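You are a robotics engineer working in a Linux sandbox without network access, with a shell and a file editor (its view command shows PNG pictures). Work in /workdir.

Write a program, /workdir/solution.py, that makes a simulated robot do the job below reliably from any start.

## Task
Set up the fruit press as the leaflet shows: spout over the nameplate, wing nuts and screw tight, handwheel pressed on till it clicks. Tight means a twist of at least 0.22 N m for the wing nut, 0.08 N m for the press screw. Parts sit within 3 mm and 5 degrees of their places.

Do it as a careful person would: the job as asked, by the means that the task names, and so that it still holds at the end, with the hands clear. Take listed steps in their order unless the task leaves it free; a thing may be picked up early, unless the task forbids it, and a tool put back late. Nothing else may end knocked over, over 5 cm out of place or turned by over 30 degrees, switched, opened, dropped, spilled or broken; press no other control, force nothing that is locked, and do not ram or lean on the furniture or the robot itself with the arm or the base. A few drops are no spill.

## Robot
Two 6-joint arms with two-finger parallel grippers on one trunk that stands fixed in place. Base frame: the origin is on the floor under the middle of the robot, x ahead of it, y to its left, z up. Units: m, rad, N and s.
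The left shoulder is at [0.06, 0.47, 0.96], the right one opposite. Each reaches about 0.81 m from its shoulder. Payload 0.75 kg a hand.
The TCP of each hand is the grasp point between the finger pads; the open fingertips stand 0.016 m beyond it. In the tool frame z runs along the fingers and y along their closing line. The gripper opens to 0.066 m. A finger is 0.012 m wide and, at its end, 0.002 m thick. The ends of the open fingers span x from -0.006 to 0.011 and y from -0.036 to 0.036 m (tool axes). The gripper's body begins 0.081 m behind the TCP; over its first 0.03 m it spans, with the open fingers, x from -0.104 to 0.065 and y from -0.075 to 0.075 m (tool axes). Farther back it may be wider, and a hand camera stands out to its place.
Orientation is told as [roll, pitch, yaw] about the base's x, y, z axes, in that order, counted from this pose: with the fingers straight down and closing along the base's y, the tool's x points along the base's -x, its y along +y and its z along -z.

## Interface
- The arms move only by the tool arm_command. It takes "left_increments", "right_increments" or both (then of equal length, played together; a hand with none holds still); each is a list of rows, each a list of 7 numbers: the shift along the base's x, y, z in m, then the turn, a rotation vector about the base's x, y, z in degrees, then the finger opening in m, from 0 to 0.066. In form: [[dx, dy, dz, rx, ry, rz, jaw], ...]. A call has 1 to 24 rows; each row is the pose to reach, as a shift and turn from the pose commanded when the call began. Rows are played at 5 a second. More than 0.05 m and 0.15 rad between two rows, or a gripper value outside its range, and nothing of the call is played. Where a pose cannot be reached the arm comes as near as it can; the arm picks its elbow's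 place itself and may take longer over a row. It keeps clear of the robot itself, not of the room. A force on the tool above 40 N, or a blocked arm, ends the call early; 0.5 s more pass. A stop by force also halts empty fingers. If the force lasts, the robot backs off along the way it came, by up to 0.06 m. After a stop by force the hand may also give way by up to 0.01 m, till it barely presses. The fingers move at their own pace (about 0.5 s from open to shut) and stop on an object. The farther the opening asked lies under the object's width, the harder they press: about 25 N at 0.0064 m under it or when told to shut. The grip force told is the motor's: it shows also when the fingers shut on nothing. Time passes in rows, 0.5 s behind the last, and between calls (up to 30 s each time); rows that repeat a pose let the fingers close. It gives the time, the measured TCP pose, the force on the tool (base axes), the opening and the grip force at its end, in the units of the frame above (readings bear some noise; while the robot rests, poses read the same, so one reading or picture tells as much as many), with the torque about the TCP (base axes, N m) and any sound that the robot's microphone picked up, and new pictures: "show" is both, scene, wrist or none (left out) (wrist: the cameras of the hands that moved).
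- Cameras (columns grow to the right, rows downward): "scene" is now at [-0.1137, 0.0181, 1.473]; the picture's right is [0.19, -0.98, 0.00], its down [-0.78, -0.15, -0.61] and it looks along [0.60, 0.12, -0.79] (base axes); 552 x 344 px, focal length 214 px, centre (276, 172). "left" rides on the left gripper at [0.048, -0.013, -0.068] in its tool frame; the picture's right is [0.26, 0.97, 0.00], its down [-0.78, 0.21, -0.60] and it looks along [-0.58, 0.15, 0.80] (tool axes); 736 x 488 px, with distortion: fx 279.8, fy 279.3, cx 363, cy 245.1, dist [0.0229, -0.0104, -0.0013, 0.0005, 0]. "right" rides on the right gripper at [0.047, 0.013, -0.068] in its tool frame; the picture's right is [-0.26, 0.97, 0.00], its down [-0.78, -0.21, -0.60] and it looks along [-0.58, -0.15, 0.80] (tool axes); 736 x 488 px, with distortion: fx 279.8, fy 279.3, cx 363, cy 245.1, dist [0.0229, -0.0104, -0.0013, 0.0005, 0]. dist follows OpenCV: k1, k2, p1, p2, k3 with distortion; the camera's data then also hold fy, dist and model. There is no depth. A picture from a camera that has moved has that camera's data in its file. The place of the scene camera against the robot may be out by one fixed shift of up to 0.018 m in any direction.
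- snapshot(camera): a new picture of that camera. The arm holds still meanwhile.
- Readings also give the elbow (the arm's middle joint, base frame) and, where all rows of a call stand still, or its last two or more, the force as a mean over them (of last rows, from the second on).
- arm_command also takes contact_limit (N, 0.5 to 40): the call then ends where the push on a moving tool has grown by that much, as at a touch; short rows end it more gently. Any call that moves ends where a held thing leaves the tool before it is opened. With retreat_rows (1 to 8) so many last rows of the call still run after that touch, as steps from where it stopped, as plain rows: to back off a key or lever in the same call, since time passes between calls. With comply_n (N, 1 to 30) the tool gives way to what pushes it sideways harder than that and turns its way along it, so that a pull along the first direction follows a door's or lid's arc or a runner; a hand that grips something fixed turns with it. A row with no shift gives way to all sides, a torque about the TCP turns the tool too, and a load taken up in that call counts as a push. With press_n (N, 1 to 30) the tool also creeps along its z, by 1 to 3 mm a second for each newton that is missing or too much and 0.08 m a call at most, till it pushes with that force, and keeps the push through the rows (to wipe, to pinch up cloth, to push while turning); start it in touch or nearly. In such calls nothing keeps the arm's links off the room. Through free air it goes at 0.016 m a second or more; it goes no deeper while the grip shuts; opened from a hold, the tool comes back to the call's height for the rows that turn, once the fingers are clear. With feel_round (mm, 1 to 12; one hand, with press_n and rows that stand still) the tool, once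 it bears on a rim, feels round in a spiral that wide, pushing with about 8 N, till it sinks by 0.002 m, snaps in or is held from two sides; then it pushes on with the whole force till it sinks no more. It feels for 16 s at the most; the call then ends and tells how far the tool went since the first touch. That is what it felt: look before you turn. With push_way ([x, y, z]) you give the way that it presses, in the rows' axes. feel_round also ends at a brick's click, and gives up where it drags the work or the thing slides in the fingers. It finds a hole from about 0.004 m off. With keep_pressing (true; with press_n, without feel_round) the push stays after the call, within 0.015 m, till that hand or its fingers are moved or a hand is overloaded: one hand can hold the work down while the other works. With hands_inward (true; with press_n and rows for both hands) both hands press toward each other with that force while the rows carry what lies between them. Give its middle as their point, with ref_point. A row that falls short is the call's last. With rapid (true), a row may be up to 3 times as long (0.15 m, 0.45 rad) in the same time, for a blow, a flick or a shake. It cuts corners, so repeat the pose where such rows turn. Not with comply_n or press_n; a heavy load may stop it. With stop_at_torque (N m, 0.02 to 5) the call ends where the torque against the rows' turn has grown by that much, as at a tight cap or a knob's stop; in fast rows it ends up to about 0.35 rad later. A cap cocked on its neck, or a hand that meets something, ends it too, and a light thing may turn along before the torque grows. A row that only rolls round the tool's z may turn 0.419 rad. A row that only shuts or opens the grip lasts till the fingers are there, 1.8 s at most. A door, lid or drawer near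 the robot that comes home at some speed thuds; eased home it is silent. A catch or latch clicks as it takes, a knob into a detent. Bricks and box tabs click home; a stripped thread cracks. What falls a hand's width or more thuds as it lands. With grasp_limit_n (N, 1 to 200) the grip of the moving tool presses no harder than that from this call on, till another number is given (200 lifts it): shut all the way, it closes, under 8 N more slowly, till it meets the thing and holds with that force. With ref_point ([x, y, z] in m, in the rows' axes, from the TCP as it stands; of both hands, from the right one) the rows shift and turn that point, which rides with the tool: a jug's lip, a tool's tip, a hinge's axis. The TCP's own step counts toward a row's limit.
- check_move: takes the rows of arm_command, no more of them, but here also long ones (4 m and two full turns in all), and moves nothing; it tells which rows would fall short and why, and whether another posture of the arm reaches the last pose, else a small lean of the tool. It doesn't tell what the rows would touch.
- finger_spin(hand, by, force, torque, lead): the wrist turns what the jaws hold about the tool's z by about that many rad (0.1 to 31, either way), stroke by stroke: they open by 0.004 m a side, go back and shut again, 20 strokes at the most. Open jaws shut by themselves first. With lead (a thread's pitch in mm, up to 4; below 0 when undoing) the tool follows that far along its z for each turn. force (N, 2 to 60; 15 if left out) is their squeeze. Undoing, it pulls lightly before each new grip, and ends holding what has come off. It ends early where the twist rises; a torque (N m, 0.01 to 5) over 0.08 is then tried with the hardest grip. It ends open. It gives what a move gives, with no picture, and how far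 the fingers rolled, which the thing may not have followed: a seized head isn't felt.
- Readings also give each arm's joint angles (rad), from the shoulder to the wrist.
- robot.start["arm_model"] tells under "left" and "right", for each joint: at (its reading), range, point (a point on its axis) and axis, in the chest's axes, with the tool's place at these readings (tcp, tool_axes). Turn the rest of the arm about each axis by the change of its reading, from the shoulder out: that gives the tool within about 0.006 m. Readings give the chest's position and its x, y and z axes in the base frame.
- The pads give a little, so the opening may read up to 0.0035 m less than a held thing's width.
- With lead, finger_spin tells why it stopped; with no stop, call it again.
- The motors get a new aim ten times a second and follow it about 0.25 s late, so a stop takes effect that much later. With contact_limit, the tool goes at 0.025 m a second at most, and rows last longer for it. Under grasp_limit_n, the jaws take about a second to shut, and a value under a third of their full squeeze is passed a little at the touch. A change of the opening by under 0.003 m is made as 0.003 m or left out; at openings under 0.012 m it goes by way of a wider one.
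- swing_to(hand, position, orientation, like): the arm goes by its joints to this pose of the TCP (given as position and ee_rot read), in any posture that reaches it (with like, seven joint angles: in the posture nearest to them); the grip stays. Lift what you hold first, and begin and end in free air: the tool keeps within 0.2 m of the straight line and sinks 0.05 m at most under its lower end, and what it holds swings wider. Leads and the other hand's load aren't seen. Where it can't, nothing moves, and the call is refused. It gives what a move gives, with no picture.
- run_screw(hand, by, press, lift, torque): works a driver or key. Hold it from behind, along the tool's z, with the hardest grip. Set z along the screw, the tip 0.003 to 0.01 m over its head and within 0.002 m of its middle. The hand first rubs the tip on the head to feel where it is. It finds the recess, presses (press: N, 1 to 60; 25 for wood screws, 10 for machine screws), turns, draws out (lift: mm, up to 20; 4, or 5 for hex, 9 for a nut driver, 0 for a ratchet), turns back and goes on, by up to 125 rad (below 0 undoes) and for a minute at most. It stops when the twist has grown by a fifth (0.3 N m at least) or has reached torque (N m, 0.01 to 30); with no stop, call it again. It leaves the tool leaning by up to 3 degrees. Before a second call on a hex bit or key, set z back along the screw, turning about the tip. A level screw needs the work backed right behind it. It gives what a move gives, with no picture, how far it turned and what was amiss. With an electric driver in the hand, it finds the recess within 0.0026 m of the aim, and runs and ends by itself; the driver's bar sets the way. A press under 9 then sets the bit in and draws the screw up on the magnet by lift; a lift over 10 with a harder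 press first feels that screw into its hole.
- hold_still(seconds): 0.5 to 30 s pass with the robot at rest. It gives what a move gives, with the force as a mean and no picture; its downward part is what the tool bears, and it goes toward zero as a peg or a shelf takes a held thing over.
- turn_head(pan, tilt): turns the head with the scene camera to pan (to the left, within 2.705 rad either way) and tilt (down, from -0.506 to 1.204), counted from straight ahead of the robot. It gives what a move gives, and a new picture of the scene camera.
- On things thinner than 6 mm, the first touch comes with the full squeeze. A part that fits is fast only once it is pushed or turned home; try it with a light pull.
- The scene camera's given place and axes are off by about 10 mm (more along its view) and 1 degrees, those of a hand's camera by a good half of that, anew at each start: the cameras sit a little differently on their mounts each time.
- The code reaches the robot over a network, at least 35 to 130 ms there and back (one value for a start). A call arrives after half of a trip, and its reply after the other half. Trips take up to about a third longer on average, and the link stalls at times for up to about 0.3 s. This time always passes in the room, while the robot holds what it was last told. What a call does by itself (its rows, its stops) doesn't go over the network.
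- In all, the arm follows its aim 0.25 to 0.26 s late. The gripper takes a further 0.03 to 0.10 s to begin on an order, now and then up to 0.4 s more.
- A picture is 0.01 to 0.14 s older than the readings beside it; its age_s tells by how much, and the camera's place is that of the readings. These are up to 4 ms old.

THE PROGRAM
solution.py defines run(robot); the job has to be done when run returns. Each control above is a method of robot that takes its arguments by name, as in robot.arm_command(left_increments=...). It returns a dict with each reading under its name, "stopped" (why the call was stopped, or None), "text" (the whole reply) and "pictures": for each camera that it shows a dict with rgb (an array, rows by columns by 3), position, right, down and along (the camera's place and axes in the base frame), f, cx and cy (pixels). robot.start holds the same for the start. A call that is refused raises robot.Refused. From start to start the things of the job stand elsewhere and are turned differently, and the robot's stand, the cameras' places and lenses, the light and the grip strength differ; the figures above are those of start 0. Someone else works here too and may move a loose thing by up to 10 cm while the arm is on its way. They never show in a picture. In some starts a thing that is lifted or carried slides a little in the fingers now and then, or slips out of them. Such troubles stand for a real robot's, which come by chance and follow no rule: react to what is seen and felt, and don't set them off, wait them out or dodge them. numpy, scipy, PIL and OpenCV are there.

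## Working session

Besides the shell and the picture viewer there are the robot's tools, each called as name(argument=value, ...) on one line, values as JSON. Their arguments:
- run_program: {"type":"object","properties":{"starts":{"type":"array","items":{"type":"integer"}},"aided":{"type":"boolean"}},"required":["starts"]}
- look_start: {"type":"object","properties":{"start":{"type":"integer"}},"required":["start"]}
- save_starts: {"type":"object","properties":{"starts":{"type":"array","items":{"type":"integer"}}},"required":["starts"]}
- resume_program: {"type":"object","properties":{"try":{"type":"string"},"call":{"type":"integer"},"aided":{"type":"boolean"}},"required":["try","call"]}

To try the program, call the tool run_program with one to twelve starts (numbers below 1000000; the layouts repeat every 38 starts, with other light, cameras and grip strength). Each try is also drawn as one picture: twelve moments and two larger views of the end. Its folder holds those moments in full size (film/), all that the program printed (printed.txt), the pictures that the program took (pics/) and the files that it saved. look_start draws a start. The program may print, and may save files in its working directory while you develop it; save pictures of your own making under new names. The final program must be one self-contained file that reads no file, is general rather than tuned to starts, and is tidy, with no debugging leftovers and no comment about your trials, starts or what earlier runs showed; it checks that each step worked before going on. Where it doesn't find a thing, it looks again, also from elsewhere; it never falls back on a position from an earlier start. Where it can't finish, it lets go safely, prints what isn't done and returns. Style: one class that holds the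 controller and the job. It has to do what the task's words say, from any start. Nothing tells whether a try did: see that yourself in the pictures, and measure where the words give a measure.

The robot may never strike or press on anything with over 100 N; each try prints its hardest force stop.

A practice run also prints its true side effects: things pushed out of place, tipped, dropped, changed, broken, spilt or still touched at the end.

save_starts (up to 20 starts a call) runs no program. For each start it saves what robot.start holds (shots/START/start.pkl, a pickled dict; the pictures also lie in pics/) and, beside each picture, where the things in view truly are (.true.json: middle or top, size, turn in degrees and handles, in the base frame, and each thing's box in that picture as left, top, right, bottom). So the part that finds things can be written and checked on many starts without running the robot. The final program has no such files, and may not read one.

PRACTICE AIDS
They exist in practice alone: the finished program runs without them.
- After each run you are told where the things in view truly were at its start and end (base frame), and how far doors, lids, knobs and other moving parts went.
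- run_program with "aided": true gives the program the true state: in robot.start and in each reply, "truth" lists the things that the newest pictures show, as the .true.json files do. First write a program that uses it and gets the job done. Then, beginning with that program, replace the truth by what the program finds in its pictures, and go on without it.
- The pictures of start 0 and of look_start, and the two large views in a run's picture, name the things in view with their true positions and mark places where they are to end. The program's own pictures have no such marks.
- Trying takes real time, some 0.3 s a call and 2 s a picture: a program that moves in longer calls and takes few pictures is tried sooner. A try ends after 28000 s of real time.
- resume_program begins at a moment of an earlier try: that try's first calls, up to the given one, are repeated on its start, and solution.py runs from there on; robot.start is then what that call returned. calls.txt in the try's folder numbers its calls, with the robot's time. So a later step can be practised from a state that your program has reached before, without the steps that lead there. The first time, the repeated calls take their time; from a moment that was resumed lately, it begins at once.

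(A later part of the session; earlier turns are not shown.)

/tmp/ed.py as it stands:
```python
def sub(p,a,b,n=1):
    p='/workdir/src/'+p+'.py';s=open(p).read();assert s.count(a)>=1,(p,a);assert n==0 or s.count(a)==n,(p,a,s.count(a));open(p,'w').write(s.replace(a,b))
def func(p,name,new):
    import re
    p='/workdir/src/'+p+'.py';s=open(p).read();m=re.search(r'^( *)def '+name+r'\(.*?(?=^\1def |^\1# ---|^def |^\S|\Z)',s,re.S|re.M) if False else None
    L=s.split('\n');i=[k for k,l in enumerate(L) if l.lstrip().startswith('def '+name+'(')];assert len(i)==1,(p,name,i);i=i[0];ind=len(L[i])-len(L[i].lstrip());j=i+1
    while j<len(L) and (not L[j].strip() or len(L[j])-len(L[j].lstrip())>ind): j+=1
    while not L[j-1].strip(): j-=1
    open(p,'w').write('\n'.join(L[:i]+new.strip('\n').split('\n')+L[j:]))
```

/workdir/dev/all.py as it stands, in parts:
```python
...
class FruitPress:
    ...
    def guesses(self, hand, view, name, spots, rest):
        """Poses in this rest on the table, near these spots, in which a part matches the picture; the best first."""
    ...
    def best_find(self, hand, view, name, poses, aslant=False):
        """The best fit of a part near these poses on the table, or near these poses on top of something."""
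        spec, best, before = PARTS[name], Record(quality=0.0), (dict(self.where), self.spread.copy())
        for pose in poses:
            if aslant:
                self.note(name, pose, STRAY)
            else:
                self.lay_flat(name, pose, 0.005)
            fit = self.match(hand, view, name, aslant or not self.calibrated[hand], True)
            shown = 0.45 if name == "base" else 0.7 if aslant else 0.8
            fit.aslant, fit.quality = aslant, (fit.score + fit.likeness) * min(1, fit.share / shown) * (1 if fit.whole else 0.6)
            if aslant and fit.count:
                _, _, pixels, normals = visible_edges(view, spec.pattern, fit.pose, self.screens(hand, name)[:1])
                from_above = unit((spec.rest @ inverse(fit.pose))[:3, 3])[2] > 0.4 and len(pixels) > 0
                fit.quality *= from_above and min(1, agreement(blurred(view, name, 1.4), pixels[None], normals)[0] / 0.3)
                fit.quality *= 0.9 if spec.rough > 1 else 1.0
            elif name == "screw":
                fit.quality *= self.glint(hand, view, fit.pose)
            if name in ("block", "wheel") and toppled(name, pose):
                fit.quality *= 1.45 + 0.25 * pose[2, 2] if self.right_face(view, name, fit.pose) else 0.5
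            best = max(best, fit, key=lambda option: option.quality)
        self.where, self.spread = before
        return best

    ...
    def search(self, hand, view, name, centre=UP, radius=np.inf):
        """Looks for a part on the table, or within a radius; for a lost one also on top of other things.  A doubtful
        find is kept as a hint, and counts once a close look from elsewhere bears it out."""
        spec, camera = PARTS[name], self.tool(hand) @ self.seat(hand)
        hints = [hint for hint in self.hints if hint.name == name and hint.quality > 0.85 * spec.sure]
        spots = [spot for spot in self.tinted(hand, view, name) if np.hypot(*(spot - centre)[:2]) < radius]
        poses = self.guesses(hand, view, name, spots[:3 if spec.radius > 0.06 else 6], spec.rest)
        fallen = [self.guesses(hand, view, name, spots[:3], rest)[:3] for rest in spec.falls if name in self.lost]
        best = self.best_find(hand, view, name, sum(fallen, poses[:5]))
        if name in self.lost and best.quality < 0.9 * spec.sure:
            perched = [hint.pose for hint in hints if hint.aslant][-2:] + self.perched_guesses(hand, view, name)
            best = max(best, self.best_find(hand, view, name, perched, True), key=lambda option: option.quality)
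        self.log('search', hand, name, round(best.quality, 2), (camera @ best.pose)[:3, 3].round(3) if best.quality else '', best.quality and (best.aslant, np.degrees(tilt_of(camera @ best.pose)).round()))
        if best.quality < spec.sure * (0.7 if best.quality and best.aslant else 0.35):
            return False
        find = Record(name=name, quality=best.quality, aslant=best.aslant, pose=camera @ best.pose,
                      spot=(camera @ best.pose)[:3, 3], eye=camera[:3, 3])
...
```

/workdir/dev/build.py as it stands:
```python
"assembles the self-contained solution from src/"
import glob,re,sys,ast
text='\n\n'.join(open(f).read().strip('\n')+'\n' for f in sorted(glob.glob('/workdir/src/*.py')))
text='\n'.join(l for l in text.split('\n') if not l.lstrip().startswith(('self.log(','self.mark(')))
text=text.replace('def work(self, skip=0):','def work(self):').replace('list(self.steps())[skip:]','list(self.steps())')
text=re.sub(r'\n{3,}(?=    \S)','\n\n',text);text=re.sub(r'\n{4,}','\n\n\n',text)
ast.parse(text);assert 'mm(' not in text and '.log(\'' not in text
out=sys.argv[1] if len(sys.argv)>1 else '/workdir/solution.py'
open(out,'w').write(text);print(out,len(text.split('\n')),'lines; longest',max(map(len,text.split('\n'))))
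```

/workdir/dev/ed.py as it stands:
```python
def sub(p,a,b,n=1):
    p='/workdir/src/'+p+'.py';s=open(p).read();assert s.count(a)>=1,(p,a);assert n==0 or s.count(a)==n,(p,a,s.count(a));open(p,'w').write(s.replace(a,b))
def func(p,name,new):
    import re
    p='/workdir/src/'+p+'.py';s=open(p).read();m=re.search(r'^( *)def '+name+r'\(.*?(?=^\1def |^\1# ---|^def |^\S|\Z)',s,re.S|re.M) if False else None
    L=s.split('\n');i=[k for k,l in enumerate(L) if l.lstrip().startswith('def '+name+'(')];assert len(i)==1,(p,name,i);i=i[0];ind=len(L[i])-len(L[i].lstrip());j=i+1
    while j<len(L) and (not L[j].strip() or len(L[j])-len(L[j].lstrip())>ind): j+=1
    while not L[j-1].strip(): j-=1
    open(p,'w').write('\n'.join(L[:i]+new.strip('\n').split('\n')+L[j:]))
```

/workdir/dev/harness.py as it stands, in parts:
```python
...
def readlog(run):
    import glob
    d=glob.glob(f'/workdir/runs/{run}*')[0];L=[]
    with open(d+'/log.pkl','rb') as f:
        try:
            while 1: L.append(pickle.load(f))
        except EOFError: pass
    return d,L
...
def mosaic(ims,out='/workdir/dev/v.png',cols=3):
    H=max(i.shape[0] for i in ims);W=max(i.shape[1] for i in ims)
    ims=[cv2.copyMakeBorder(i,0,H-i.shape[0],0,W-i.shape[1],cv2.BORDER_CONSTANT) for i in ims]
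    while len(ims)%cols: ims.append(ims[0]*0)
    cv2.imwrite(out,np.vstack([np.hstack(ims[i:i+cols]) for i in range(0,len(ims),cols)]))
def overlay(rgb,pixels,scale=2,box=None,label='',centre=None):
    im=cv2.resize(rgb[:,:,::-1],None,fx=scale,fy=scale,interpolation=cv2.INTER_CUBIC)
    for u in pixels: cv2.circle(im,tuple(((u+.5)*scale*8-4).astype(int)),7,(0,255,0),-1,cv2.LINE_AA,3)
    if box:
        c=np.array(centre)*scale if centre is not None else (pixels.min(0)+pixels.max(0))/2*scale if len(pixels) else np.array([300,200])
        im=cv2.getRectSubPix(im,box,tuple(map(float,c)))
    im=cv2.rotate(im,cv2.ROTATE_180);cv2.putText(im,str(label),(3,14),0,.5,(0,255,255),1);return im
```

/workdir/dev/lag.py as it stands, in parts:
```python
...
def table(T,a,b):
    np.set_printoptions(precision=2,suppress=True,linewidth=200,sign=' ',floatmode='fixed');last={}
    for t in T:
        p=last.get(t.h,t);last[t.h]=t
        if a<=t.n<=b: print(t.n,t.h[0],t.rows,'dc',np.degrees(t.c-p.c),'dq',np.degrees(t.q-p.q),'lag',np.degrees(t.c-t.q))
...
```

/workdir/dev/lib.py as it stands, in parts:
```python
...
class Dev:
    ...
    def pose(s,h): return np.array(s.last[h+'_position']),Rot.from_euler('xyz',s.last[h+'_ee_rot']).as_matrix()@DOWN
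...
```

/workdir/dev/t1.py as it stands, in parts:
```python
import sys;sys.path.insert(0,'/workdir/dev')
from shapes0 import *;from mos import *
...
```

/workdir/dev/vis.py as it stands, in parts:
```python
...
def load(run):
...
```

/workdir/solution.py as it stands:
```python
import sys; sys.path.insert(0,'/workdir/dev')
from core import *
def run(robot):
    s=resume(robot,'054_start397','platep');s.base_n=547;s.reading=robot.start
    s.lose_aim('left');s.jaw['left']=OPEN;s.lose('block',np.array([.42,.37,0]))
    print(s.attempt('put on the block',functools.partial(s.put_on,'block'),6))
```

```bash
cd /workdir; cut -c1-170 runs/056_start397/dev.txt | grep -v -E "sight (left|right) (base|pan|basket|bag|plate|beam|nut|screw|wheel|holder)" | grep -v -E "settle|descend" | awk '!/search/ || $5>1.1' | head -90; python3 - <<'E'
import sys;sys.path.insert(0,'dev')
from core import *
d,L=readlog('056_start397');last=None
for n,(name,kw,r) in enumerate(L):
    T=[(t['centre'],t['tilt']) for t in r.get('truth') or [] if t['name']=='thrust block']
    if T and T!=last: print(n+547,T);last=T
E
```

```text
568 search left block 1.28 [0.733 0.02  0.764] (False, np.float64(90.0))
625 TROUBLE put on the block not found: block
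651 search left block 1.42 [ 0.71  -0.132  0.765] (False, np.float64(90.0))
682 search right block 1.33 [0.723 0.105 0.765] (False, np.float64(90.0))
705 search left block 1.43 [ 0.712 -0.135  0.765] (False, np.float64(90.0))
707 TROUBLE put on the block not found: block
751 search right block 1.28 [ 0.723 -0.018  0.765] (False, np.float64(90.0))
799 TROUBLE put on the block not found: block
831 search left block 1.21 [ 0.705 -0.049  0.765] (False, np.float64(90.0))
852 search right block 1.11 [ 0.678 -0.059  0.764] (False, np.float64(90.0))
858 search right block 1.15 [ 0.718 -0.007  0.765] (False, np.float64(90.0))
883 TROUBLE put on the block not found: block
916 SPOUT 8.0
931 search right block 1.91 [ 0.245 -0.287  0.74 ] (False, np.float64(0.0))
931 PLAN block right last 0.49 lean 6.0 drawback 0.0 1.0 s
934 sight right block 0.83 106 1.1 True [ 0.2  1.1 -0.4]
936 sight right block 0.93 106 0.9 True [ 0.  -0.1 -0.5]
945 hold block 0.88 102 [ 0.1 -0.1 -0.6 -0.5  0.2 -0. ] w 0.0489
948 hold block 0.96 102 [ 0.1 -0.  -0.1  0.1  0.2  0. ] w 0.0489
952 hold block 0.97 102 [-0. -0.  0. -0.  0.  0.] w 0.0489
968 hold block 0.98 102 [-0.1  0.   0.   0.1  0.5  0. ] w 0.0489
974 sight right block 0.93 106 0.8 True [ 0.1 -0.5 -1.3]
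974 SEATED block [  1.1  -0.3  -0.6  -0.2   0.4 105.2] 0.2962750923940017
974 MARK blockp 1773.9 [([0.8, -0.6, -122.0], 0.865, 0)]
547 [([0.195, -0.282, 0.76], 111)]
548 [([0.196, -0.282, 0.76], 113)]
629 [([0.196, -0.282, 0.76], 114)]
696 [([0.196, -0.282, 0.759], 114)]
748 [([0.196, -0.282, 0.759], 115)]
804 [([0.196, -0.283, 0.759], 115)]
859 [([0.195, -0.283, 0.759], 115)]
903 [([0.195, -0.283, 0.759], 116)]
923 [([0.2, -0.282, 0.763], 100)]
924 [([0.244, -0.284, 0.753], 0)]
944 [([0.245, -0.286, 0.785], 1)]
946 [([0.338, 0.029, 0.907], 0)]
949 [([0.339, 0.031, 0.896], 0)]
950 [([0.338, 0.032, 0.893], 0)]
951 [([0.338, 0.031, 0.891], 0)]
953 [([0.336, 0.032, 0.884], 0)]
954 [([0.336, 0.031, 0.878], 0)]
955 [([0.336, 0.031, 0.881], 0)]
956 [([0.338, 0.033, 0.884], 1)]
957 [([0.337, 0.031, 0.879], 0)]
958 [([0.337, 0.032, 0.882], 0)]
960 [([0.338, 0.032, 0.882], 0)]
961 [([0.338, 0.032, 0.878], 0)]
962 [([0.338, 0.033, 0.873], 0)]
963 [([0.338, 0.032, 0.869], 0)]
964 [([0.338, 0.031, 0.866], 0)]
965 [([0.338, 0.031, 0.865], 0)]
966 [([0.338, 0.032, 0.865], 0)]
970 [([0.338, 0.031, 0.866], 0)]
971 [([0.338, 0.031, 0.865], 0)]
```

```bash
cd /workdir; cat > /tmp/e.py <<'E'
import sys;sys.path.insert(0,'/workdir/dev')
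from ed import *
sub('e_find','1.45 + 0.25 * pose[2, 2]','1.38 + 0.18 * pose[2, 2]')
sub('e_find','''        fallen = [self.guesses(hand, view, name, spots[:3], rest)[:3] for rest in spec.falls if name in self.lost]
''','''        near = [spot for spot in spots if self.table is None or spot[0] < self.table[1][0] + 0.04]
        fallen = [self.guesses(hand, view, name, near[:3], rest)[:3] for rest in spec.falls if name in self.lost]
''')
E
python3 /tmp/e.py; cd dev; python3 t63.py 054_start397 582 584 684 686 692 770 | grep -v face; python3 -c "
import pickle;print(pickle.load(open('../runs/054_start397/state_platep.pkl','rb'))['table'])"; cat smoke.py; (OMP_NUM_THREADS=1 timeout 550 python3 t62.py 0 > /tmp/a0.txt 2>&1 &  OMP_NUM_THREADS=1 timeout 550 python3 t62.py 1 > /tmp/a1.txt 2>&1; wait); cat /tmp/a0.txt /tmp/a1.txt > /tmp/b.txt; wc -l /tmp/b.txt; grep -v " sc " /tmp/b.txt | head -20; grep " sc " /tmp/b.txt | awk '($(NF-1)>4 || $(NF-1)<-4)'
```

```text
582 search left block 1.73 [0.455 0.403 0.764] (False, np.float64(90.0))
    True [ 0.02  1.   -0.  ] ([0.454, 0.419, 0.765], 93)
584 search left block 1.48 [0.457 0.404 0.764] (False, np.float64(90.0))
    False False ([0.454, 0.419, 0.765], 93)
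684 search left block 1.32 [0.365 0.307 0.765] (False, np.float64(90.0))
    False False ([0.352, 0.31, 0.765], 93)
686 search left block 1.53 [0.364 0.306 0.764] (False, np.float64(90.0))
    False False ([0.352, 0.31, 0.765], 93)
692 search left block 1.67 [0.365 0.306 0.764] (False, np.float64(90.0))
    True [-1.    0.05 -0.  ] ([0.352, 0.31, 0.765], 93)
770 search right block 0.88 [ 0.705 -0.032  0.737] (False, np.float64(0.0))
    False False ([0.352, 0.31, 0.765], 93)
(array([ 0.21423455, -0.43425628]), array([0.64723455, 0.64274914]))
"ideal robot with stubbed vision: exercises the code paths"
from core import *
class Ideal:
    class Refused(Exception): pass
    def __init__(r): r.n=0
    def bind(r,s): r.s=s;r.aim=dict(s.aim)
    def reply(r):
        s=r.s;d=dict(s.reading);d['stopped']=None;d['text']='';d['heard']=None;r.n+=1
        for h in HANDS:
            T=r.aim[h];q=backward(h,T);T=forward(h,q-(s.lag(h,q,1)+s.lag(h,q,-1))/2);q=backward(h,T)
            d[h+'_position']=T[:3,3];d[h+'_ee_rot']=Rotation.from_matrix((T@rot_y(PI))[:3,:3]).as_euler('xyz');d[h+'_joint angles']=np.insert(q*MIRROR[h],2,0)
            d[h+'_force']=np.zeros(3);d[h+'_gripper_width']=max(s.jaw[h],.02)
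        return d
    def arm_command(r,**k):
        for h in HANDS:
            if h+'_increments' in k:
                row=np.array(k[h+'_increments'][-1]);r.aim[h]=moved(r.s.aim[h],np.r_[row[:3],np.radians(row[3:6])])
        return r.reply()
class Blind(Quiet):
    def picture(s,hand): return Record()
    def sight(s,hand,view,name,*a): return Record(good=True,score=.9,count=100,share=1.)
    def check_hold(s,hand,view): return Record(score=.9)
    def check_neighbours(s,*a): pass
def blind(run,tag,cls=Blind):
    s=replay(run,tag,cls);s.robot=Ideal();s.robot.bind(s);s.__dict__.setdefault('followed',[]);s.__dict__.setdefault('chance',np.random.default_rng(0));return s
if __name__=='__main__':
    s=blind('041_start247','nameplatef');s.verbose=False
    for n in ORDER[:6]:
        try: s.put_on(n)
        except RuntimeError as e:
            print(n,e,mm(between(s.place_of(n),s.where[n])) if n in s.where else '');s.where[n]=s.place_of(n);s.fitted.append(n)
        print(n,s.robot.n,mm(between(s.place_of(n),s.where[n])))
        if n=='plate':
            s.fitted.pop();s.where[n]=at(.004)@s.where[n];s.verbose=True;s.put_on(n);s.verbose=False
192 /tmp/b.txt
DIVERGED at 247 snapshot arm_command
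DIVERGED at 158 snapshot arm_command
054_start396 4 sc 0.93 n 124 el 45 d 0.52 vis 0.00 here 0.00 near 0.00 far 0.00 at 82 err 66 False
054_start396 4 sc 0.92 n 123 el 45 d 0.52 vis 0.00 here 0.00 near 0.00 far 0.01 at 80 err 67 False
054_start398 4 sc 0.86 n 165 el 48 d 0.50 vis 0.00 here 0.00 near 0.00 far 0.01 at -42 err 10 False
054_start397 154 sc 0.43 n 119 el 63 d 0.17 vis 0.00 here 0.00 near 0.00 far 0.04 at -62 err 63 False
054_start397 154 sc 0.42 n 127 el 63 d 0.17 vis 0.00 here 0.00 near 0.00 far 0.06 at -32 err 30 False
054_start397 156 sc 0.76 n 69 el 59 d 0.14 vis 0.00 here 0.00 near 0.00 far 0.08 at 54 err 84 False
054_start401 4 sc 0.84 n 185 el 47 d 0.52 vis 0.00 here 0.00 near 0.00 far 0.00 at -52 err 37 False
```

```bash
cd /workdir; grep -B4 DIVERGED /tmp/b.txt; grep -E "^(24[0-8]) " runs/054_start392/dev.txt | cut -c1-150; grep -E "start392 24" /tmp/a.txt
```

```text
054_start392 214 sc 0.90 n 30 el 57 d 0.16 vis 0.00 here 0.00 near 0.00 far 0.34 at 120 err -0 False
054_start392 219 sc 0.77 n 41 el 53 d 0.15 vis 0.00 here 0.00 near 0.00 far 0.21 at 106 err -0 False
054_start392 243 sc 0.75 n 24 el 61 d 0.18 vis 0.00 here 0.00 near 0.00 far 0.25 at -170 err -0 False
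054_start392 245 sc 0.78 n 85 el 63 d 0.20 vis 0.00 here 0.00 near 0.00 far 0.26 at 176 err 0 False
DIVERGED at 247 snapshot arm_command
--
054_start397 154 sc 0.43 n 119 el 63 d 0.17 vis 0.00 here 0.00 near 0.00 far 0.04 at -62 err 63 False
054_start397 154 sc 0.42 n 127 el 63 d 0.17 vis 0.00 here 0.00 near 0.00 far 0.06 at -32 err 30 False
054_start397 156 sc 0.89 n 69 el 59 d 0.14 vis 0.00 here 0.00 near 0.00 far 0.08 at 140 err -0 False
054_start397 156 sc 0.76 n 69 el 59 d 0.14 vis 0.00 here 0.00 near 0.00 far 0.08 at 54 err 84 False
DIVERGED at 158 snapshot arm_command
243 sight right base 0.93 92 0.4 True [ 0.1 -0.1  0.3]
243 sight right pan 0.75 24 0.8 False [0. 0. 0.]
243 sight right basket 0.72 163 1.9 True [ 2.4 -0.2 -3.3]
243 SEATED basket [ -0.6   2.9   1.3  -0.2  -0.1 119.8] 0.26608391561824907
245 sight right base 0.93 193 0.3 True [-0.  -0.1 -0.2]
245 sight right pan 0.78 85 1.5 True [1.3 0.6 0.1]
245 sight right basket 0.72 176 0.3 True [-0.1  0.   0. ]
245 SEATED basket [ -0.6   2.8   1.3  -0.2  -0.1 119.9] 0.26715582595269344
245 TROUBLE put on the basket the basket does not sit in its place
054_start392 243 sc 0.75 n 24 el 61 d 0.18 vis 0.00 here 0.00 near 0.00 far 0.25 at -170 err -0 False
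054_start392 245 sc 0.78 n 85 el 63 d 0.20 vis 0.00 here 0.00 near 0.00 far 0.26 at 176 err 0 False
```

```bash
cd /workdir; cp -r src data/src057; python3 dev/build.py; cp solution.py data/sol057.py; python3 -c "
import ast,sys
src=open('solution.py').read();ast.parse(src)
import solution;print('ok')"; grep -n -E "self\.log|self\.mark|open\(|pickle|skip" solution.py; head -30 solution.py; tail -12 solution.py
```

```text
/workdir/solution.py 2288 lines; longest 137
ok
"""Sets up the fruit press with two soft arms and their hand cameras.

Every part has a small geometric model.  Fitting a model to the edges in a picture gives the part's pose; a
Kalman filter turns those fits into the places of the parts and into a calibration of both arms.
"""
import copy
import functools
import heapq
import itertools
from types import SimpleNamespace as Record

import cv2
import numpy as np
from scipy.spatial import ConvexHull, cKDTree
from scipy.spatial.transform import Rotation

PI = np.pi
MM = 0.001
TABLE = 0.74
OPEN = 0.066
EYE = np.eye(4)
UP = np.array([0.0, 0.0, 1.0])


def need(condition, trouble):
    """Breaks off the present attempt unless the condition holds."""
    if not condition:
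        raise RuntimeError(trouble)


        yield "press the handwheel home", self.click_home

    def work(self):
        steps = list(self.steps())
        while steps and self.attempt(*steps[0], 6):
            steps.pop(0)
        self.attempt("withdraw", self.withdraw, 3)
        print("Not done: " + "; ".join(title for title, _ in steps) if steps else "The fruit press is set up.")


def run(robot):
    FruitPress(robot).work()
```

run_program(starts=[1024,1025,1026,1027,1028,1029,1030,1031,1032,1033,1034,1035])

```text
start 1024: the program ran to its end; ended at 1463 s after 899 calls; force stops 0; side effects: none; picture: runs/057_start1024/film.png
truly, at the start (base frame, m): press base middle [0.507, 0.048, 0.833], turned 65.0 degrees; juice pan middle [0.516, 0.388, 0.752], turned -74.0 degrees; slatted basket middle [0.621, -0.204, 0.775], turned 160.0 degrees; apple pulp bag middle [0.531, -0.336, 0.77], turned -2.0 degrees; pressing plate middle [0.341, 0.344, 0.763], turned 50.0 degrees; thrust block middle [0.301, 0.109, 0.753], turned 143.0 degrees; press beam middle [0.37, -0.152, 0.752], turned -5.0 degrees; wing nut middle [0.249, 0.288, 0.75], turned -62.0 degrees; wing nut middle [0.269, -0.203, 0.75], turned 177.0 degrees; press screw middle [0.294, 0.027, 0.751], turned 132.0 degrees; handwheel middle [0.354, -0.388, 0.75], turned 148.0 degrees; screw holder middle [0.396, -0.225, 0.765], turned -90.0 degrees
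truly, at the end (base frame, m): press base middle [0.417, -0.048, 0.833], turned 88.0 degrees; juice pan middle [0.432, -0.05, 0.782], turned 87.0 degrees; slatted basket middle [0.417, -0.049, 0.809], turned -81.0 degrees; apple pulp bag middle [0.417, -0.048, 0.804], turned 12.0 degrees; pressing plate middle [0.417, -0.049, 0.839], turned -125.0 degrees; thrust block middle [0.417, -0.048, 0.865], turned 113.0 degrees; press beam middle [0.416, -0.048, 0.902], turned -93.0 degrees; wing nut middle [0.421, 0.052, 0.916], turned 170.0 degrees; wing nut middle [0.413, -0.148, 0.916], turned 156.0 degrees; press screw middle [0.416, -0.048, 0.913], turned 164.0 degrees; handwheel middle [0.416, -0.048, 0.944], turned 115.0 degrees; screw holder middle [0.396, -0.225, 0.765], turned -90.0 degrees
The fruit press is set up.

start 1025: the program ran to its end; ended at 1584 s after 1021 calls; force stops 0; side effects: none; picture: runs/057_start1025/film.png
truly, at the start (base frame, m): press base middle [0.479, 0.042, 0.833], turned 170.0 degrees; juice pan middle [0.536, 0.332, 0.752], turned -166.0 degrees; slatted basket middle [0.537, -0.163, 0.775], turned -84.0 degrees; apple pulp bag middle [0.303, -0.141, 0.77], turned 170.0 degrees; pressing plate middle [0.306, 0.508, 0.763], turned 38.0 degrees; thrust block middle [0.293, 0.274, 0.753], turned -29.0 degrees; press beam middle [0.277, 0.073, 0.752], turned -75.0 degrees; wing nut middle [0.367, 0.315, 0.75], turned 159.0 degrees; wing nut middle [0.405, -0.326, 0.75], turned 60.0 degrees; press screw middle [0.604, -0.288, 0.751], turned -55.0 degrees; handwheel middle [0.421, -0.156, 0.75], turned 87.0 degrees; screw holder middle [0.396, -0.225, 0.765], turned -90.0 degrees
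truly, at the end (base frame, m): press base middle [0.343, 0.054, 0.833], turned 96.0 degrees; juice pan middle [0.358, 0.054, 0.782], turned 96.0 degrees; slatted basket middle [0.342, 0.054, 0.809], turned -6.0 degrees; pressing plate middle [0.343, 0.054, 0.839], turned -17.0 degrees; thrust block middle [0.343, 0.055, 0.865], turned -25.0 degrees; press beam middle [0.342, 0.054, 0.902], turned -84.0 degrees; wing nut middle [0.332, 0.153, 0.916], turned 114.0 degrees; wing nut middle [0.353, -0.046, 0.916], turned 29.0 degrees; press screw middle [0.342, 0.054, 0.913], turned 171.0 degrees; handwheel middle [0.342, 0.054, 0.944], turned -102.0 degrees; screw holder middle [0.396, -0.225, 0.765], turned -90.0 degrees
The fruit press is set up.

start 1026: the program ran to its end; ended at 1629 s after 1022 calls; force stops 0; side effects: none; picture: runs/057_start1026/film.png
truly, at the start (base frame, m): press base middle [0.58, 0.089, 0.833], turned -100.0 degrees; juice pan middle [0.633, 0.355, 0.752], turned 106.0 degrees; slatted basket middle [0.67, -0.123, 0.775], turned -87.0 degrees; apple pulp bag middle [0.675, -0.282, 0.77], turned 57.0 degrees; pressing plate middle [0.631, 0.525, 0.763], turned 24.0 degrees; thrust block middle [0.44, 0.34, 0.753], turned 38.0 degrees; press beam middle [0.412, 0.063, 0.752], turned -98.0 degrees; wing nut middle [0.43, 0.501, 0.75], turned -102.0 degrees; wing nut middle [0.482, -0.371, 0.75], turned -67.0 degrees; press screw middle [0.555, -0.255, 0.751], turned 173.0 degrees; handwheel middle [0.436, -0.142, 0.75], turned 169.0 degrees; screw holder middle [0.546, -0.175, 0.765], turned -90.0 degrees
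truly, at the end (base frame, m): press base middle [0.421, 0.064, 0.833], turned -97.0 degrees; juice pan middle [0.404, 0.067, 0.782], turned -100.0 degrees; slatted basket middle [0.42, 0.063, 0.809], turned -86.0 degrees; pressing plate middle [0.422, 0.064, 0.839], turned -16.0 degrees; thrust block middle [0.422, 0.064, 0.865], turned 7.0 degrees; press beam middle [0.422, 0.063, 0.902], turned 83.0 degrees; wing nut middle [0.434, 0.163, 0.916], turned 125.0 degrees; wing nut middle [0.408, -0.035, 0.916], turned 8.0 degrees; press screw middle [0.422, 0.063, 0.913], turned -172.0 degrees; handwheel middle [0.422, 0.063, 0.944], turned -134.0 degrees
put on the basket: the basket does not sit in its place
put on the basket: the basket does not sit in its place
The fruit press is set up.

start 1027: the program ran to its end; ended at 1390 s after 939 calls; force stops 0; side effects: none; picture: runs/057_start1027/film.png
truly, at the start (base frame, m): press base middle [0.517, -0.043, 0.833], turned -94.0 degrees; juice pan middle [0.581, 0.215, 0.752], turned -60.0 degrees; slatted basket middle [0.331, -0.384, 0.775], turned -169.0 degrees; apple pulp bag middle [0.566, -0.452, 0.77], turned -21.0 degrees; pressing plate middle [0.497, 0.391, 0.763], turned -71.0 degrees; thrust block middle [0.391, 0.279, 0.753], turned -103.0 degrees; press beam middle [0.352, 0.0, 0.752], turned -99.0 degrees; wing nut middle [0.365, 0.39, 0.75], turned -120.0 degrees; wing nut middle [0.592, -0.339, 0.75], turned 37.0 degrees; press screw middle [0.366, -0.217, 0.751], turned -87.0 degrees; handwheel middle [0.405, -0.501, 0.75], turned 62.0 degrees; screw holder middle [0.446, -0.325, 0.765], turned -90.0 degrees
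truly, at the end (base frame, m): press base middle [0.38, -0.039, 0.833], turned -91.0 degrees; juice pan middle [0.365, -0.04, 0.782], turned -92.0 degrees; slatted basket middle [0.381, -0.04, 0.809], turned -117.0 degrees; pressing plate middle [0.38, -0.039, 0.839], turned -129.0 degrees; thrust block middle [0.381, -0.039, 0.865], turned -90.0 degrees; press beam middle [0.381, -0.04, 0.902], turned 89.0 degrees; wing nut middle [0.383, 0.061, 0.916], turned 120.0 degrees; wing nut middle [0.378, -0.139, 0.916], turned -2.0 degrees; press screw middle [0.381, -0.04, 0.913], turned 106.0 degrees; handwheel middle [0.381, -0.04, 0.944], turned 146.0 degrees; screw holder middle [0.446, -0.325, 0.765], turned -90.0 degrees
put on the wheel: the hand was stopped
The fruit press is set up.

start 1028: the program ran to its end; ended at 1431 s after 936 calls; force stops 0; side effects: none; picture: runs/057_start1028/film.png
truly, at the start (base frame, m): press base middle [0.519, 0.024, 0.833], turned 106.0 degrees; juice pan middle [0.526, 0.358, 0.752], turned 165.0 degrees; slatted basket middle [0.424, -0.214, 0.775], turned 32.0 degrees; apple pulp bag middle [0.58, -0.381, 0.77], turned -79.0 degrees; pressing plate middle [0.329, 0.408, 0.763], turned 174.0 degrees; thrust block middle [0.334, 0.309, 0.753], turned -134.0 degrees; press beam middle [0.301, 0.027, 0.752], turned -89.0 degrees; wing nut middle [0.342, 0.211, 0.75], turned 28.0 degrees; wing nut middle [0.453, -0.412, 0.75], turned -7.0 degrees; press screw middle [0.296, -0.438, 0.751], turned 91.0 degrees; handwheel middle [0.296, -0.279, 0.75], turned 5.0 degrees; screw holder middle [0.396, -0.325, 0.765], turned -90.0 degrees
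truly, at the end (base frame, m): press base middle [0.363, 0.019, 0.833], turned 85.0 degrees; juice pan middle [0.379, 0.017, 0.782], turned 85.0 degrees; slatted basket middle [0.364, 0.019, 0.809], turned 100.0 degrees; pressing plate middle [0.364, 0.018, 0.839], turned 132.0 degrees; thrust block middle [0.363, 0.018, 0.865], turned -151.0 degrees; press beam middle [0.364, 0.018, 0.902], turned -95.0 degrees; wing nut middle [0.373, 0.119, 0.916], turned -124.0 degrees; wing nut middle [0.354, -0.08, 0.916], turned -7.0 degrees; press screw middle [0.364, 0.018, 0.913], turned -147.0 degrees; handwheel middle [0.364, 0.018, 0.944], turned -46.0 degrees; screw holder middle [0.396, -0.325, 0.765], turned -90.0 degrees
put on the nut2: the arm was stopped on its way
The fruit press is set up.

start 1029: the program ran to its end; ended at 1504 s after 919 calls; force stops 0; side effects: none; picture: runs/057_start1029/film.png
truly, at the start (base frame, m): press base middle [0.472, -0.047, 0.833], turned -94.0 degrees; juice pan middle [0.5, 0.214, 0.752], turned -94.0 degrees; slatted basket middle [0.543, -0.264, 0.775], turned -104.0 degrees; apple pulp bag middle [0.608, -0.479, 0.77], turned -80.0 degrees; pressing plate middle [0.306, 0.26, 0.763], turned -142.0 degrees; thrust block middle [0.513, 0.42, 0.753], turned 62.0 degrees; press beam middle [0.319, 0.003, 0.752], turned -87.0 degrees; wing nut middle [0.393, -0.245, 0.75], turned 51.0 degrees; wing nut middle [0.336, -0.397, 0.75], turned 137.0 degrees; press screw middle [0.279, -0.245, 0.751], turned 129.0 degrees; handwheel middle [0.315, -0.487, 0.75], turned -1.0 degrees; screw holder middle [0.396, -0.325, 0.765], turned -90.0 degrees; juice pitcher middle [0.802, -0.471, 0.815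], turned -70.0 degrees; fruit press leaflet middle [0.765, -0.035, 0.873], turned -87.0 degrees
truly, at the end (base frame, m): press base middle [0.403, -0.055, 0.833], turned -87.0 degrees; juice pan middle [0.388, -0.056, 0.782], turned -87.0 degrees; slatted basket middle [0.403, -0.054, 0.809], turned -52.0 degrees; apple pulp bag middle [0.403, -0.056, 0.804], turned -40.0 degrees; pressing plate middle [0.403, -0.053, 0.839], turned 58.0 degrees; thrust block middle [0.403, -0.053, 0.865], turned -26.0 degrees; press beam middle [0.404, -0.056, 0.902], turned 93.0 degrees; wing nut middle [0.409, -0.155, 0.916], turned 163.0 degrees; wing nut middle [0.397, 0.045, 0.916], turned 95.0 degrees; press screw middle [0.404, -0.056, 0.913], turned 139.0 degrees; handwheel middle [0.404, -0.056, 0.944], turned -41.0 degrees; screw holder middle [0.396, -0.325, 0.765], turned -90.0 degrees
The fruit press is set up.

start 1030: the program ran to its end; ended at 1404 s after 933 calls; force stops 0; side effects: none; picture: runs/057_start1030/film.png
truly, at the start (base frame, m): press base middle [0.545, 0.11, 0.833], turned 179.0 degrees; juice pan middle [0.567, 0.346, 0.752], turned -70.0 degrees; slatted basket middle [0.563, -0.133, 0.775], turned 79.0 degrees; apple pulp bag middle [0.591, -0.344, 0.77], turned 70.0 degrees; pressing plate middle [0.471, 0.524, 0.763], turned 61.0 degrees; thrust block middle [0.411, 0.34, 0.753], turned -18.0 degrees; press beam middle [0.355, 0.072, 0.752], turned 99.0 degrees; wing nut middle [0.312, 0.312, 0.75], turned 70.0 degrees; wing nut middle [0.325, -0.167, 0.75], turned 101.0 degrees; press screw middle [0.437, -0.346, 0.751], turned 159.0 degrees; handwheel middle [0.393, -0.145, 0.75], turned 31.0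 degrees; screw holder middle [0.446, -0.225, 0.765], turned -90.0 degrees
truly, at the end (base frame, m): press base middle [0.349, 0.045, 0.833], turned 97.0 degrees; juice pan middle [0.364, 0.047, 0.782], turned 96.0 degrees; slatted basket middle [0.349, 0.046, 0.809], turned 127.0 degrees; apple pulp bag middle [0.35, 0.051, 0.804], turned 91.0 degrees; pressing plate middle [0.349, 0.045, 0.839], turned -14.0 degrees; thrust block middle [0.349, 0.045, 0.865], turned -60.0 degrees; press beam middle [0.349, 0.045, 0.902], turned 97.0 degrees; wing nut middle [0.338, 0.144, 0.916], turned 113.0 degrees; wing nut middle [0.361, -0.054, 0.916], turned -158.0 degrees; press screw middle [0.349, 0.045, 0.913], turned -115.0 degrees; handwheel middle [0.349, 0.045, 0.944], turned -25.0 degrees; screw holder middle [0.446, -0.225, 0.765], turned -90.0 degrees
The fruit press is set up.

start 1031: the program ran to its end; ended at 1550 s after 1037 calls; force stops 0; side effects: none; picture: runs/057_start1031/film.png
truly, at the start (base frame, m): press base middle [0.505, 0.006, 0.833], turned -81.0 degrees; juice pan middle [0.503, 0.265, 0.752], turned -171.0 degrees; slatted basket middle [0.551, -0.459, 0.775], turned 118.0 degrees; apple pulp bag middle [0.245, -0.339, 0.77], turned -127.0 degrees; pressing plate middle [0.438, 0.467, 0.763], turned 75.0 degrees; thrust block middle [0.313, 0.291, 0.753], turned -109.0 degrees; press beam middle [0.298, 0.126, 0.752], turned 65.0 degrees; wing nut middle [0.361, -0.104, 0.75], turned 7.0 degrees; wing nut middle [0.343, -0.043, 0.75], turned -23.0 degrees; press screw middle [0.328, -0.476, 0.751], turned -132.0 degrees; handwheel middle [0.276, -0.169, 0.75], turned 168.0 degrees; screw holder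 middle [0.396, -0.325, 0.765], turned -90.0 degrees
truly, at the end (base frame, m): press base middle [0.409, -0.054, 0.833], turned -92.0 degrees; juice pan middle [0.395, -0.054, 0.782], turned -93.0 degrees; slatted basket middle [0.41, -0.054, 0.809], turned 178.0 degrees; apple pulp bag middle [0.41, -0.055, 0.804], turned -131.0 degrees; pressing plate middle [0.409, -0.053, 0.839], turned -142.0 degrees; thrust block middle [0.409, -0.053, 0.865], turned 65.0 degrees; press beam middle [0.41, -0.053, 0.902], turned 88.0 degrees; wing nut middle [0.406, -0.154, 0.916], turned 22.0 degrees; wing nut middle [0.413, 0.046, 0.916], turned 17.0 degrees; press screw middle [0.41, -0.053, 0.913], turned -49.0 degrees; handwheel middle [0.41, -0.053, 0.944], turned 130.0 degrees; screw holder middle [0.396, -0.325, 0.765], turned -90.0 degrees
put on the basket: the basket does not sit in its place
The fruit press is set up.

start 1032: the program ran to its end; ended at 1591 s after 1007 calls; force stops 0; side effects: none; picture: runs/057_start1032/film.png
truly, at the start (base frame, m): press base middle [0.527, -0.024, 0.833], turned -101.0 degrees; juice pan middle [0.61, 0.246, 0.752], turned -177.0 degrees; slatted basket middle [0.569, -0.249, 0.775], turned 90.0 degrees; apple pulp bag middle [0.606, -0.43, 0.77], turned -103.0 degrees; pressing plate middle [0.444, 0.298, 0.763], turned 81.0 degrees; thrust block middle [0.374, 0.19, 0.753], turned 15.0 degrees; press beam middle [0.32, -0.032, 0.752], turned -76.0 degrees; wing nut middle [0.395, 0.115, 0.75], turned 94.0 degrees; wing nut middle [0.369, -0.303, 0.75], turned 106.0 degrees; press screw middle [0.501, -0.374, 0.751], turned -111.0 degrees; handwheel middle [0.313, -0.377, 0.75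], turned 167.0 degrees; screw holder middle [0.446, -0.325, 0.765], turned -90.0 degrees
truly, at the end (base frame, m): press base middle [0.397, -0.073, 0.833], turned -80.0 degrees; juice pan middle [0.382, -0.075, 0.782], turned -79.0 degrees; slatted basket middle [0.396, -0.074, 0.809], turned 140.0 degrees; apple pulp bag middle [0.396, -0.072, 0.804], turned -64.0 degrees; pressing plate middle [0.397, -0.072, 0.839], turned -87.0 degrees; thrust block middle [0.396, -0.072, 0.865], turned -155.0 degrees; press beam middle [0.397, -0.073, 0.902], turned 100.0 degrees; wing nut middle [0.379, 0.025, 0.916], turned -168.0 degrees; handwheel middle [0.397, -0.073, 0.944], turned -155.0 degrees; screw holder middle [0.446, -0.325, 0.765], turned -90.0 degrees
put on the basket: the basket does not sit in its place
The fruit press is set up.

start 1033: the program ran to its end; ended at 1525 s after 931 calls; force stops 0; side effects: none; picture: runs/057_start1033/film.png
truly, at the start (base frame, m): press base middle [0.458, -0.091, 0.833], turned -35.0 degrees; juice pan middle [0.552, 0.161, 0.752], turned 8.0 degrees; slatted basket middle [0.553, -0.339, 0.775], turned 178.0 degrees; apple pulp bag middle [0.599, -0.511, 0.77], turned -54.0 degrees; pressing plate middle [0.376, 0.274, 0.763], turned 96.0 degrees; thrust block middle [0.334, 0.126, 0.753], turned 172.0 degrees; press beam middle [0.237, 0.05, 0.752], turned -92.0 degrees; wing nut middle [0.38, 0.358, 0.75], turned 15.0 degrees; wing nut middle [0.449, -0.301, 0.75], turned -54.0 degrees; press screw middle [0.394, -0.605, 0.751], turned -31.0 degrees; handwheel middle [0.289, -0.453, 0.75], turned 177.0 degrees; screw holder middle [0.396, -0.375, 0.765], turned -90.0 degrees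; fruit press leaflet middle [0.751, -0.198, 0.873], turned -88.0 degrees
truly, at the end (base frame, m): press base middle [0.383, -0.056, 0.833], turned -72.0 degrees; juice pan middle [0.369, -0.061, 0.782], turned -72.0 degrees; slatted basket middle [0.383, -0.056, 0.809], turned -104.0 degrees; apple pulp bag middle [0.383, -0.055, 0.804], turned -3.0 degrees; pressing plate middle [0.383, -0.056, 0.839], turned -54.0 degrees; thrust block middle [0.383, -0.056, 0.865], turned -83.0 degrees; press beam middle [0.382, -0.056, 0.902], turned 108.0 degrees; wing nut middle [0.352, 0.039, 0.916], turned -78.0 degrees; wing nut middle [0.413, -0.152, 0.916], turned 20.0 degrees; press screw middle [0.382, -0.056, 0.913], turned 152.0 degrees; handwheel middle [0.382, -0.056, 0.944], turned -142.0 degrees; screw holder middle [0.396, -0.375, 0.765], turned -90.0 degrees
The fruit press is set up.

start 1034: the program ran to its end; ended at 1773 s after 1119 calls; force stops 0; side effects: none; picture: runs/057_start1034/film.png
truly, at the start (base frame, m): press base middle [0.461, -0.066, 0.833], turned 73.0 degrees; juice pan middle [0.476, 0.267, 0.752], turned -38.0 degrees; slatted basket middle [0.523, -0.296, 0.775], turned 83.0 degrees; apple pulp bag middle [0.541, -0.502, 0.77], turned -175.0 degrees; pressing plate middle [0.317, 0.457, 0.763], turned 115.0 degrees; thrust block middle [0.235, 0.274, 0.753], turned 81.0 degrees; press beam middle [0.246, 0.073, 0.752], turned 123.0 degrees; wing nut middle [0.584, 0.117, 0.75], turned -38.0 degrees; wing nut middle [0.245, -0.198, 0.75], turned -82.0 degrees; press screw middle [0.223, -0.118, 0.751], turned -51.0 degrees; handwheel middle [0.332, -0.471, 0.75], turned -147.0 degrees; screw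 holder middle [0.346, -0.325, 0.765], turned -90.0 degrees; fruit press leaflet middle [0.733, 0.02, 0.873], turned -90.0 degrees
truly, at the end (base frame, m): press base middle [0.375, -0.074, 0.833], turned 95.0 degrees; juice pan middle [0.389, -0.072, 0.782], turned 95.0 degrees; slatted basket middle [0.375, -0.073, 0.809], turned 131.0 degrees; apple pulp bag middle [0.375, -0.073, 0.804], turned -129.0 degrees; pressing plate middle [0.375, -0.073, 0.839], turned -87.0 degrees; thrust block middle [0.375, -0.072, 0.865], turned -175.0 degrees; press beam middle [0.376, -0.074, 0.902], turned -85.0 degrees; wing nut middle [0.366, 0.026, 0.916], turned -112.0 degrees; wing nut middle [0.384, -0.173, 0.916], turned -179.0 degrees; press screw middle [0.376, -0.074, 0.913], turned -173.0 degrees; handwheel middle [0.376, -0.074, 0.944], turned 170.0 degrees; screw holder middle [0.346, -0.325, 0.765], turned -90.0 degrees
draw the base within reach: the arm was stopped on its way
draw the base within reach: the arm was stopped on its way
put on the pan: the hand was stopped
put on the nut1: the arm was stopped on its way
put on the screw: the arm was stopped on its way
put on the wheel: the arm was stopped on its way
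The fruit press is set up.

start 1035: the program ran to its end; ended at 1527 s after 987 calls; force stops 1, the hardest at 40 N; side effects: none; picture: runs/057_start1035/film.png
truly, at the start (base frame, m): press base middle [0.435, -0.018, 0.833], turned 13.0 degrees; juice pan middle [0.505, 0.365, 0.752], turned -8.0 degrees; slatted basket middle [0.543, -0.238, 0.775], turned 3.0 degrees; apple pulp bag middle [0.334, -0.432, 0.77], turned -29.0 degrees; pressing plate middle [0.288, 0.393, 0.763], turned 45.0 degrees; thrust block middle [0.459, 0.21, 0.753], turned 118.0 degrees; press beam middle [0.222, -0.056, 0.752], turned -99.0 degrees; wing nut middle [0.37, 0.164, 0.75], turned 97.0 degrees; wing nut middle [0.44, -0.252, 0.75], turned -84.0 degrees; press screw middle [0.505, -0.391, 0.751], turned -155.0 degrees; handwheel middle [0.234, -0.431, 0.75], turned 174.0 degrees; screw holder middle [0.346, -0.325, 0.765], turned -90.0 degrees; fruit press leaflet middle [0.74, 0.041, 0.873], turned -90.0 degrees
truly, at the end (base frame, m): press base middle [0.412, -0.063, 0.833], turned 90.0 degrees; juice pan middle [0.427, -0.062, 0.782], turned 91.0 degrees; slatted basket middle [0.413, -0.063, 0.809], turned 36.0 degrees; apple pulp bag middle [0.413, -0.065, 0.804], turned -11.0 degrees; pressing plate middle [0.412, -0.063, 0.839], turned -142.0 degrees; thrust block middle [0.412, -0.063, 0.865], turned 74.0 degrees; press beam middle [0.412, -0.064, 0.902], turned 90.0 degrees; wing nut middle [0.412, 0.037, 0.916], turned 123.0 degrees; wing nut middle [0.413, -0.163, 0.916], turned -13.0 degrees; press screw middle [0.412, -0.064, 0.913], turned -118.0 degrees; handwheel middle [0.412, -0.064, 0.944], turned -32.0 degrees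; screw holder middle [0.346, -0.325, 0.765], turned -90.0 degrees
put on the beam: the arm was stopped on its way
The fruit press is set up.
```

```bash
cd /workdir; cmp solution.py data/sol057.py && echo same; ls runs/057_start1030 runs/057_start1030/film; ls runs/057_start1030/pics | grep png | wc -l; cat runs/057_start1030/printed.txt; grep -n -A12 "^def bag_shape" src/b_parts.py; grep -n -A10 "^def basket_shape" src/b_parts.py; sed -n 1,5p runs/057_start1030/calls.txt
```

```text
same
runs/057_start1030:
calls.txt
film
film.png
pics
printed.txt
solution.py

runs/057_start1030/film:
00_0s.png
01_39s.png
02_106s.png
03_167s.png
04_234s.png
05_335s.png
06_467s.png
07_641s.png
08_834s.png
09_1036s.png
10_1210s.png
11_1404s.png
154
The fruit press is set up.
52:def bag_shape():
53-    belly = [(37, 2), (39.1, 10), (39.7, 20), (38.7, 31), (33.3, 38.6)]
54-    return model(lathe(belly, 0) + bulge(belly, 72) + lathe([(6.8, 38.6), (6.8, 51)], 2)
55-                 + lathe([(6.8, 51), (11.9, 59)], 0) + ring(11.9, 59, 29))
56-
57-
58-def plate_shape():
59-    return model(lathe([(41.9, 0), (41.9, 11.7)], 3) + ring(41.9, 11.7, 70) + lathe([(20.5, 11.7), (20.5, 35.5)], 6)
60-                 + ring(20.5, 35.5, 40) + lathe([(5, 35.5), (5, 39.5), (3, 45.8)], 2) + ring(3, 45.8, 8))
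61-
62-
63-def block_shape():
64-    return model(lathe([(24.7, 0), (24.7, 23.6)], 8) + ring(24.7, 23.6, 50) + underside(ring(24.7, 0, 50) + ring(5.3, 0, 20))
39:def basket_shape():
40-    return model(tube(44, 50.8, 0, 69.2) + flank(50.7, 5, 50.7, 69.2, 10)
41-                 + ring(43.9, 0, 30) + ring(43.9, 69.2, 71) + ring(50.7, 69.2, 71))
42-
43-
44-def basket_pattern():
45-    """How the picture's grain runs on the basket: along the hoops, and between them along the slats."""
46-    items = tube(44, 50.8, 0, 69.2) + ring(47.3, 69.3, 20) + [item for z in (12, 17, 52, 57) for item in ring(51.8, z, 25)]
47-    for angle in around(24):
48-        items += line((43.9, 0, -5), (43.9, 0, 75), 3, rot_z(angle)) + line((50.9, 0, 20), (50.9, 0, 50), 2, rot_z(angle))
49-    return model(items)
1 1.8 s swing_to
2 3.5 s swing_to
3 7.1 s arm_command
4 7.2 s snapshot
5 13.1 s arm_command
```

View /workdir/runs/057_start1030/film.png

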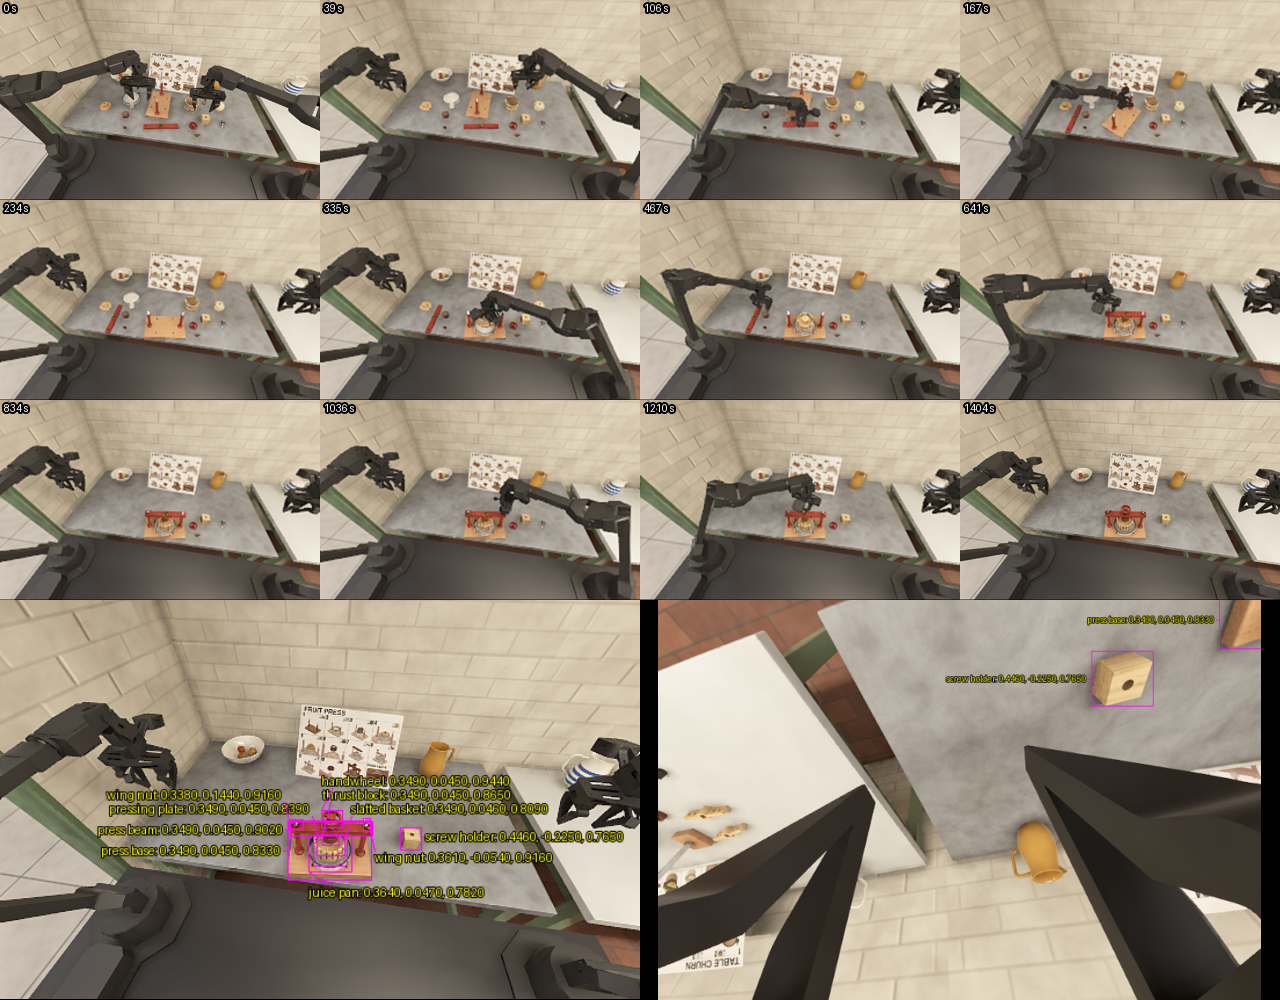

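```bash
cd /workdir; grep snapshot runs/057_start1030/calls.txt | awk '$2>330 && $2<470' | tr '\n' ';'; echo; ls runs/057_start1030/pics/*.png | xargs -n1 basename | sort -n | sed -n 48,80p | tr '\n' ' '
```

```text
204 336.2 s snapshot;207 338.6 s snapshot;218 348.6 s snapshot;223 353.6 s snapshot;225 359.2 s snapshot;228 367.8 s snapshot;230 369.1 s snapshot;237 375.8 s snapshot;239 380.9 s snapshot;244 385.4 s snapshot;268 408.1 s snapshot;274 414.2 s snapshot;277 424.4 s snapshot;279 425.7 s snapshot;286 432.8 s snapshot;288 438.4 s snapshot;291 440.6 s snapshot;308 456.5 s snapshot;313 461.2 s snapshot;315 466.8 s snapshot;317 468.1 s snapshot;
232_right.png 236_right.png 239_right.png 250_right.png 256_right.png 258_right.png 261_right.png 263_right.png 271_right.png 273_right.png 278_right.png 303_right.png 310_right.png 313_left.png 315_left.png 322_left.png 325_left.png 328_left.png 345_left.png 350_left.png 353_left.png 355_left.png 363_left.png 365_left.png 368_left.png 382_left.png 388_left.png 390_left.png 392_left.png 401_left.png 404_left.png 406_left.png 418_left.png 
```

```bash
cd /workdir; python3 - <<'E'
import sys;sys.path.insert(0,'dev')
from harness import *
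ims=[]
for n in [256,261,263,271,273,278,303,310,322]:
    import glob
    f=glob.glob(f'runs/057_start1030/pics/{n}_*.png')[0]
    ims.append(overlay(cv2.imread(f)[:,:,::-1],[],.8,None,n))
mosaic(ims,cols=3)
E
```

```text
(no output)
```

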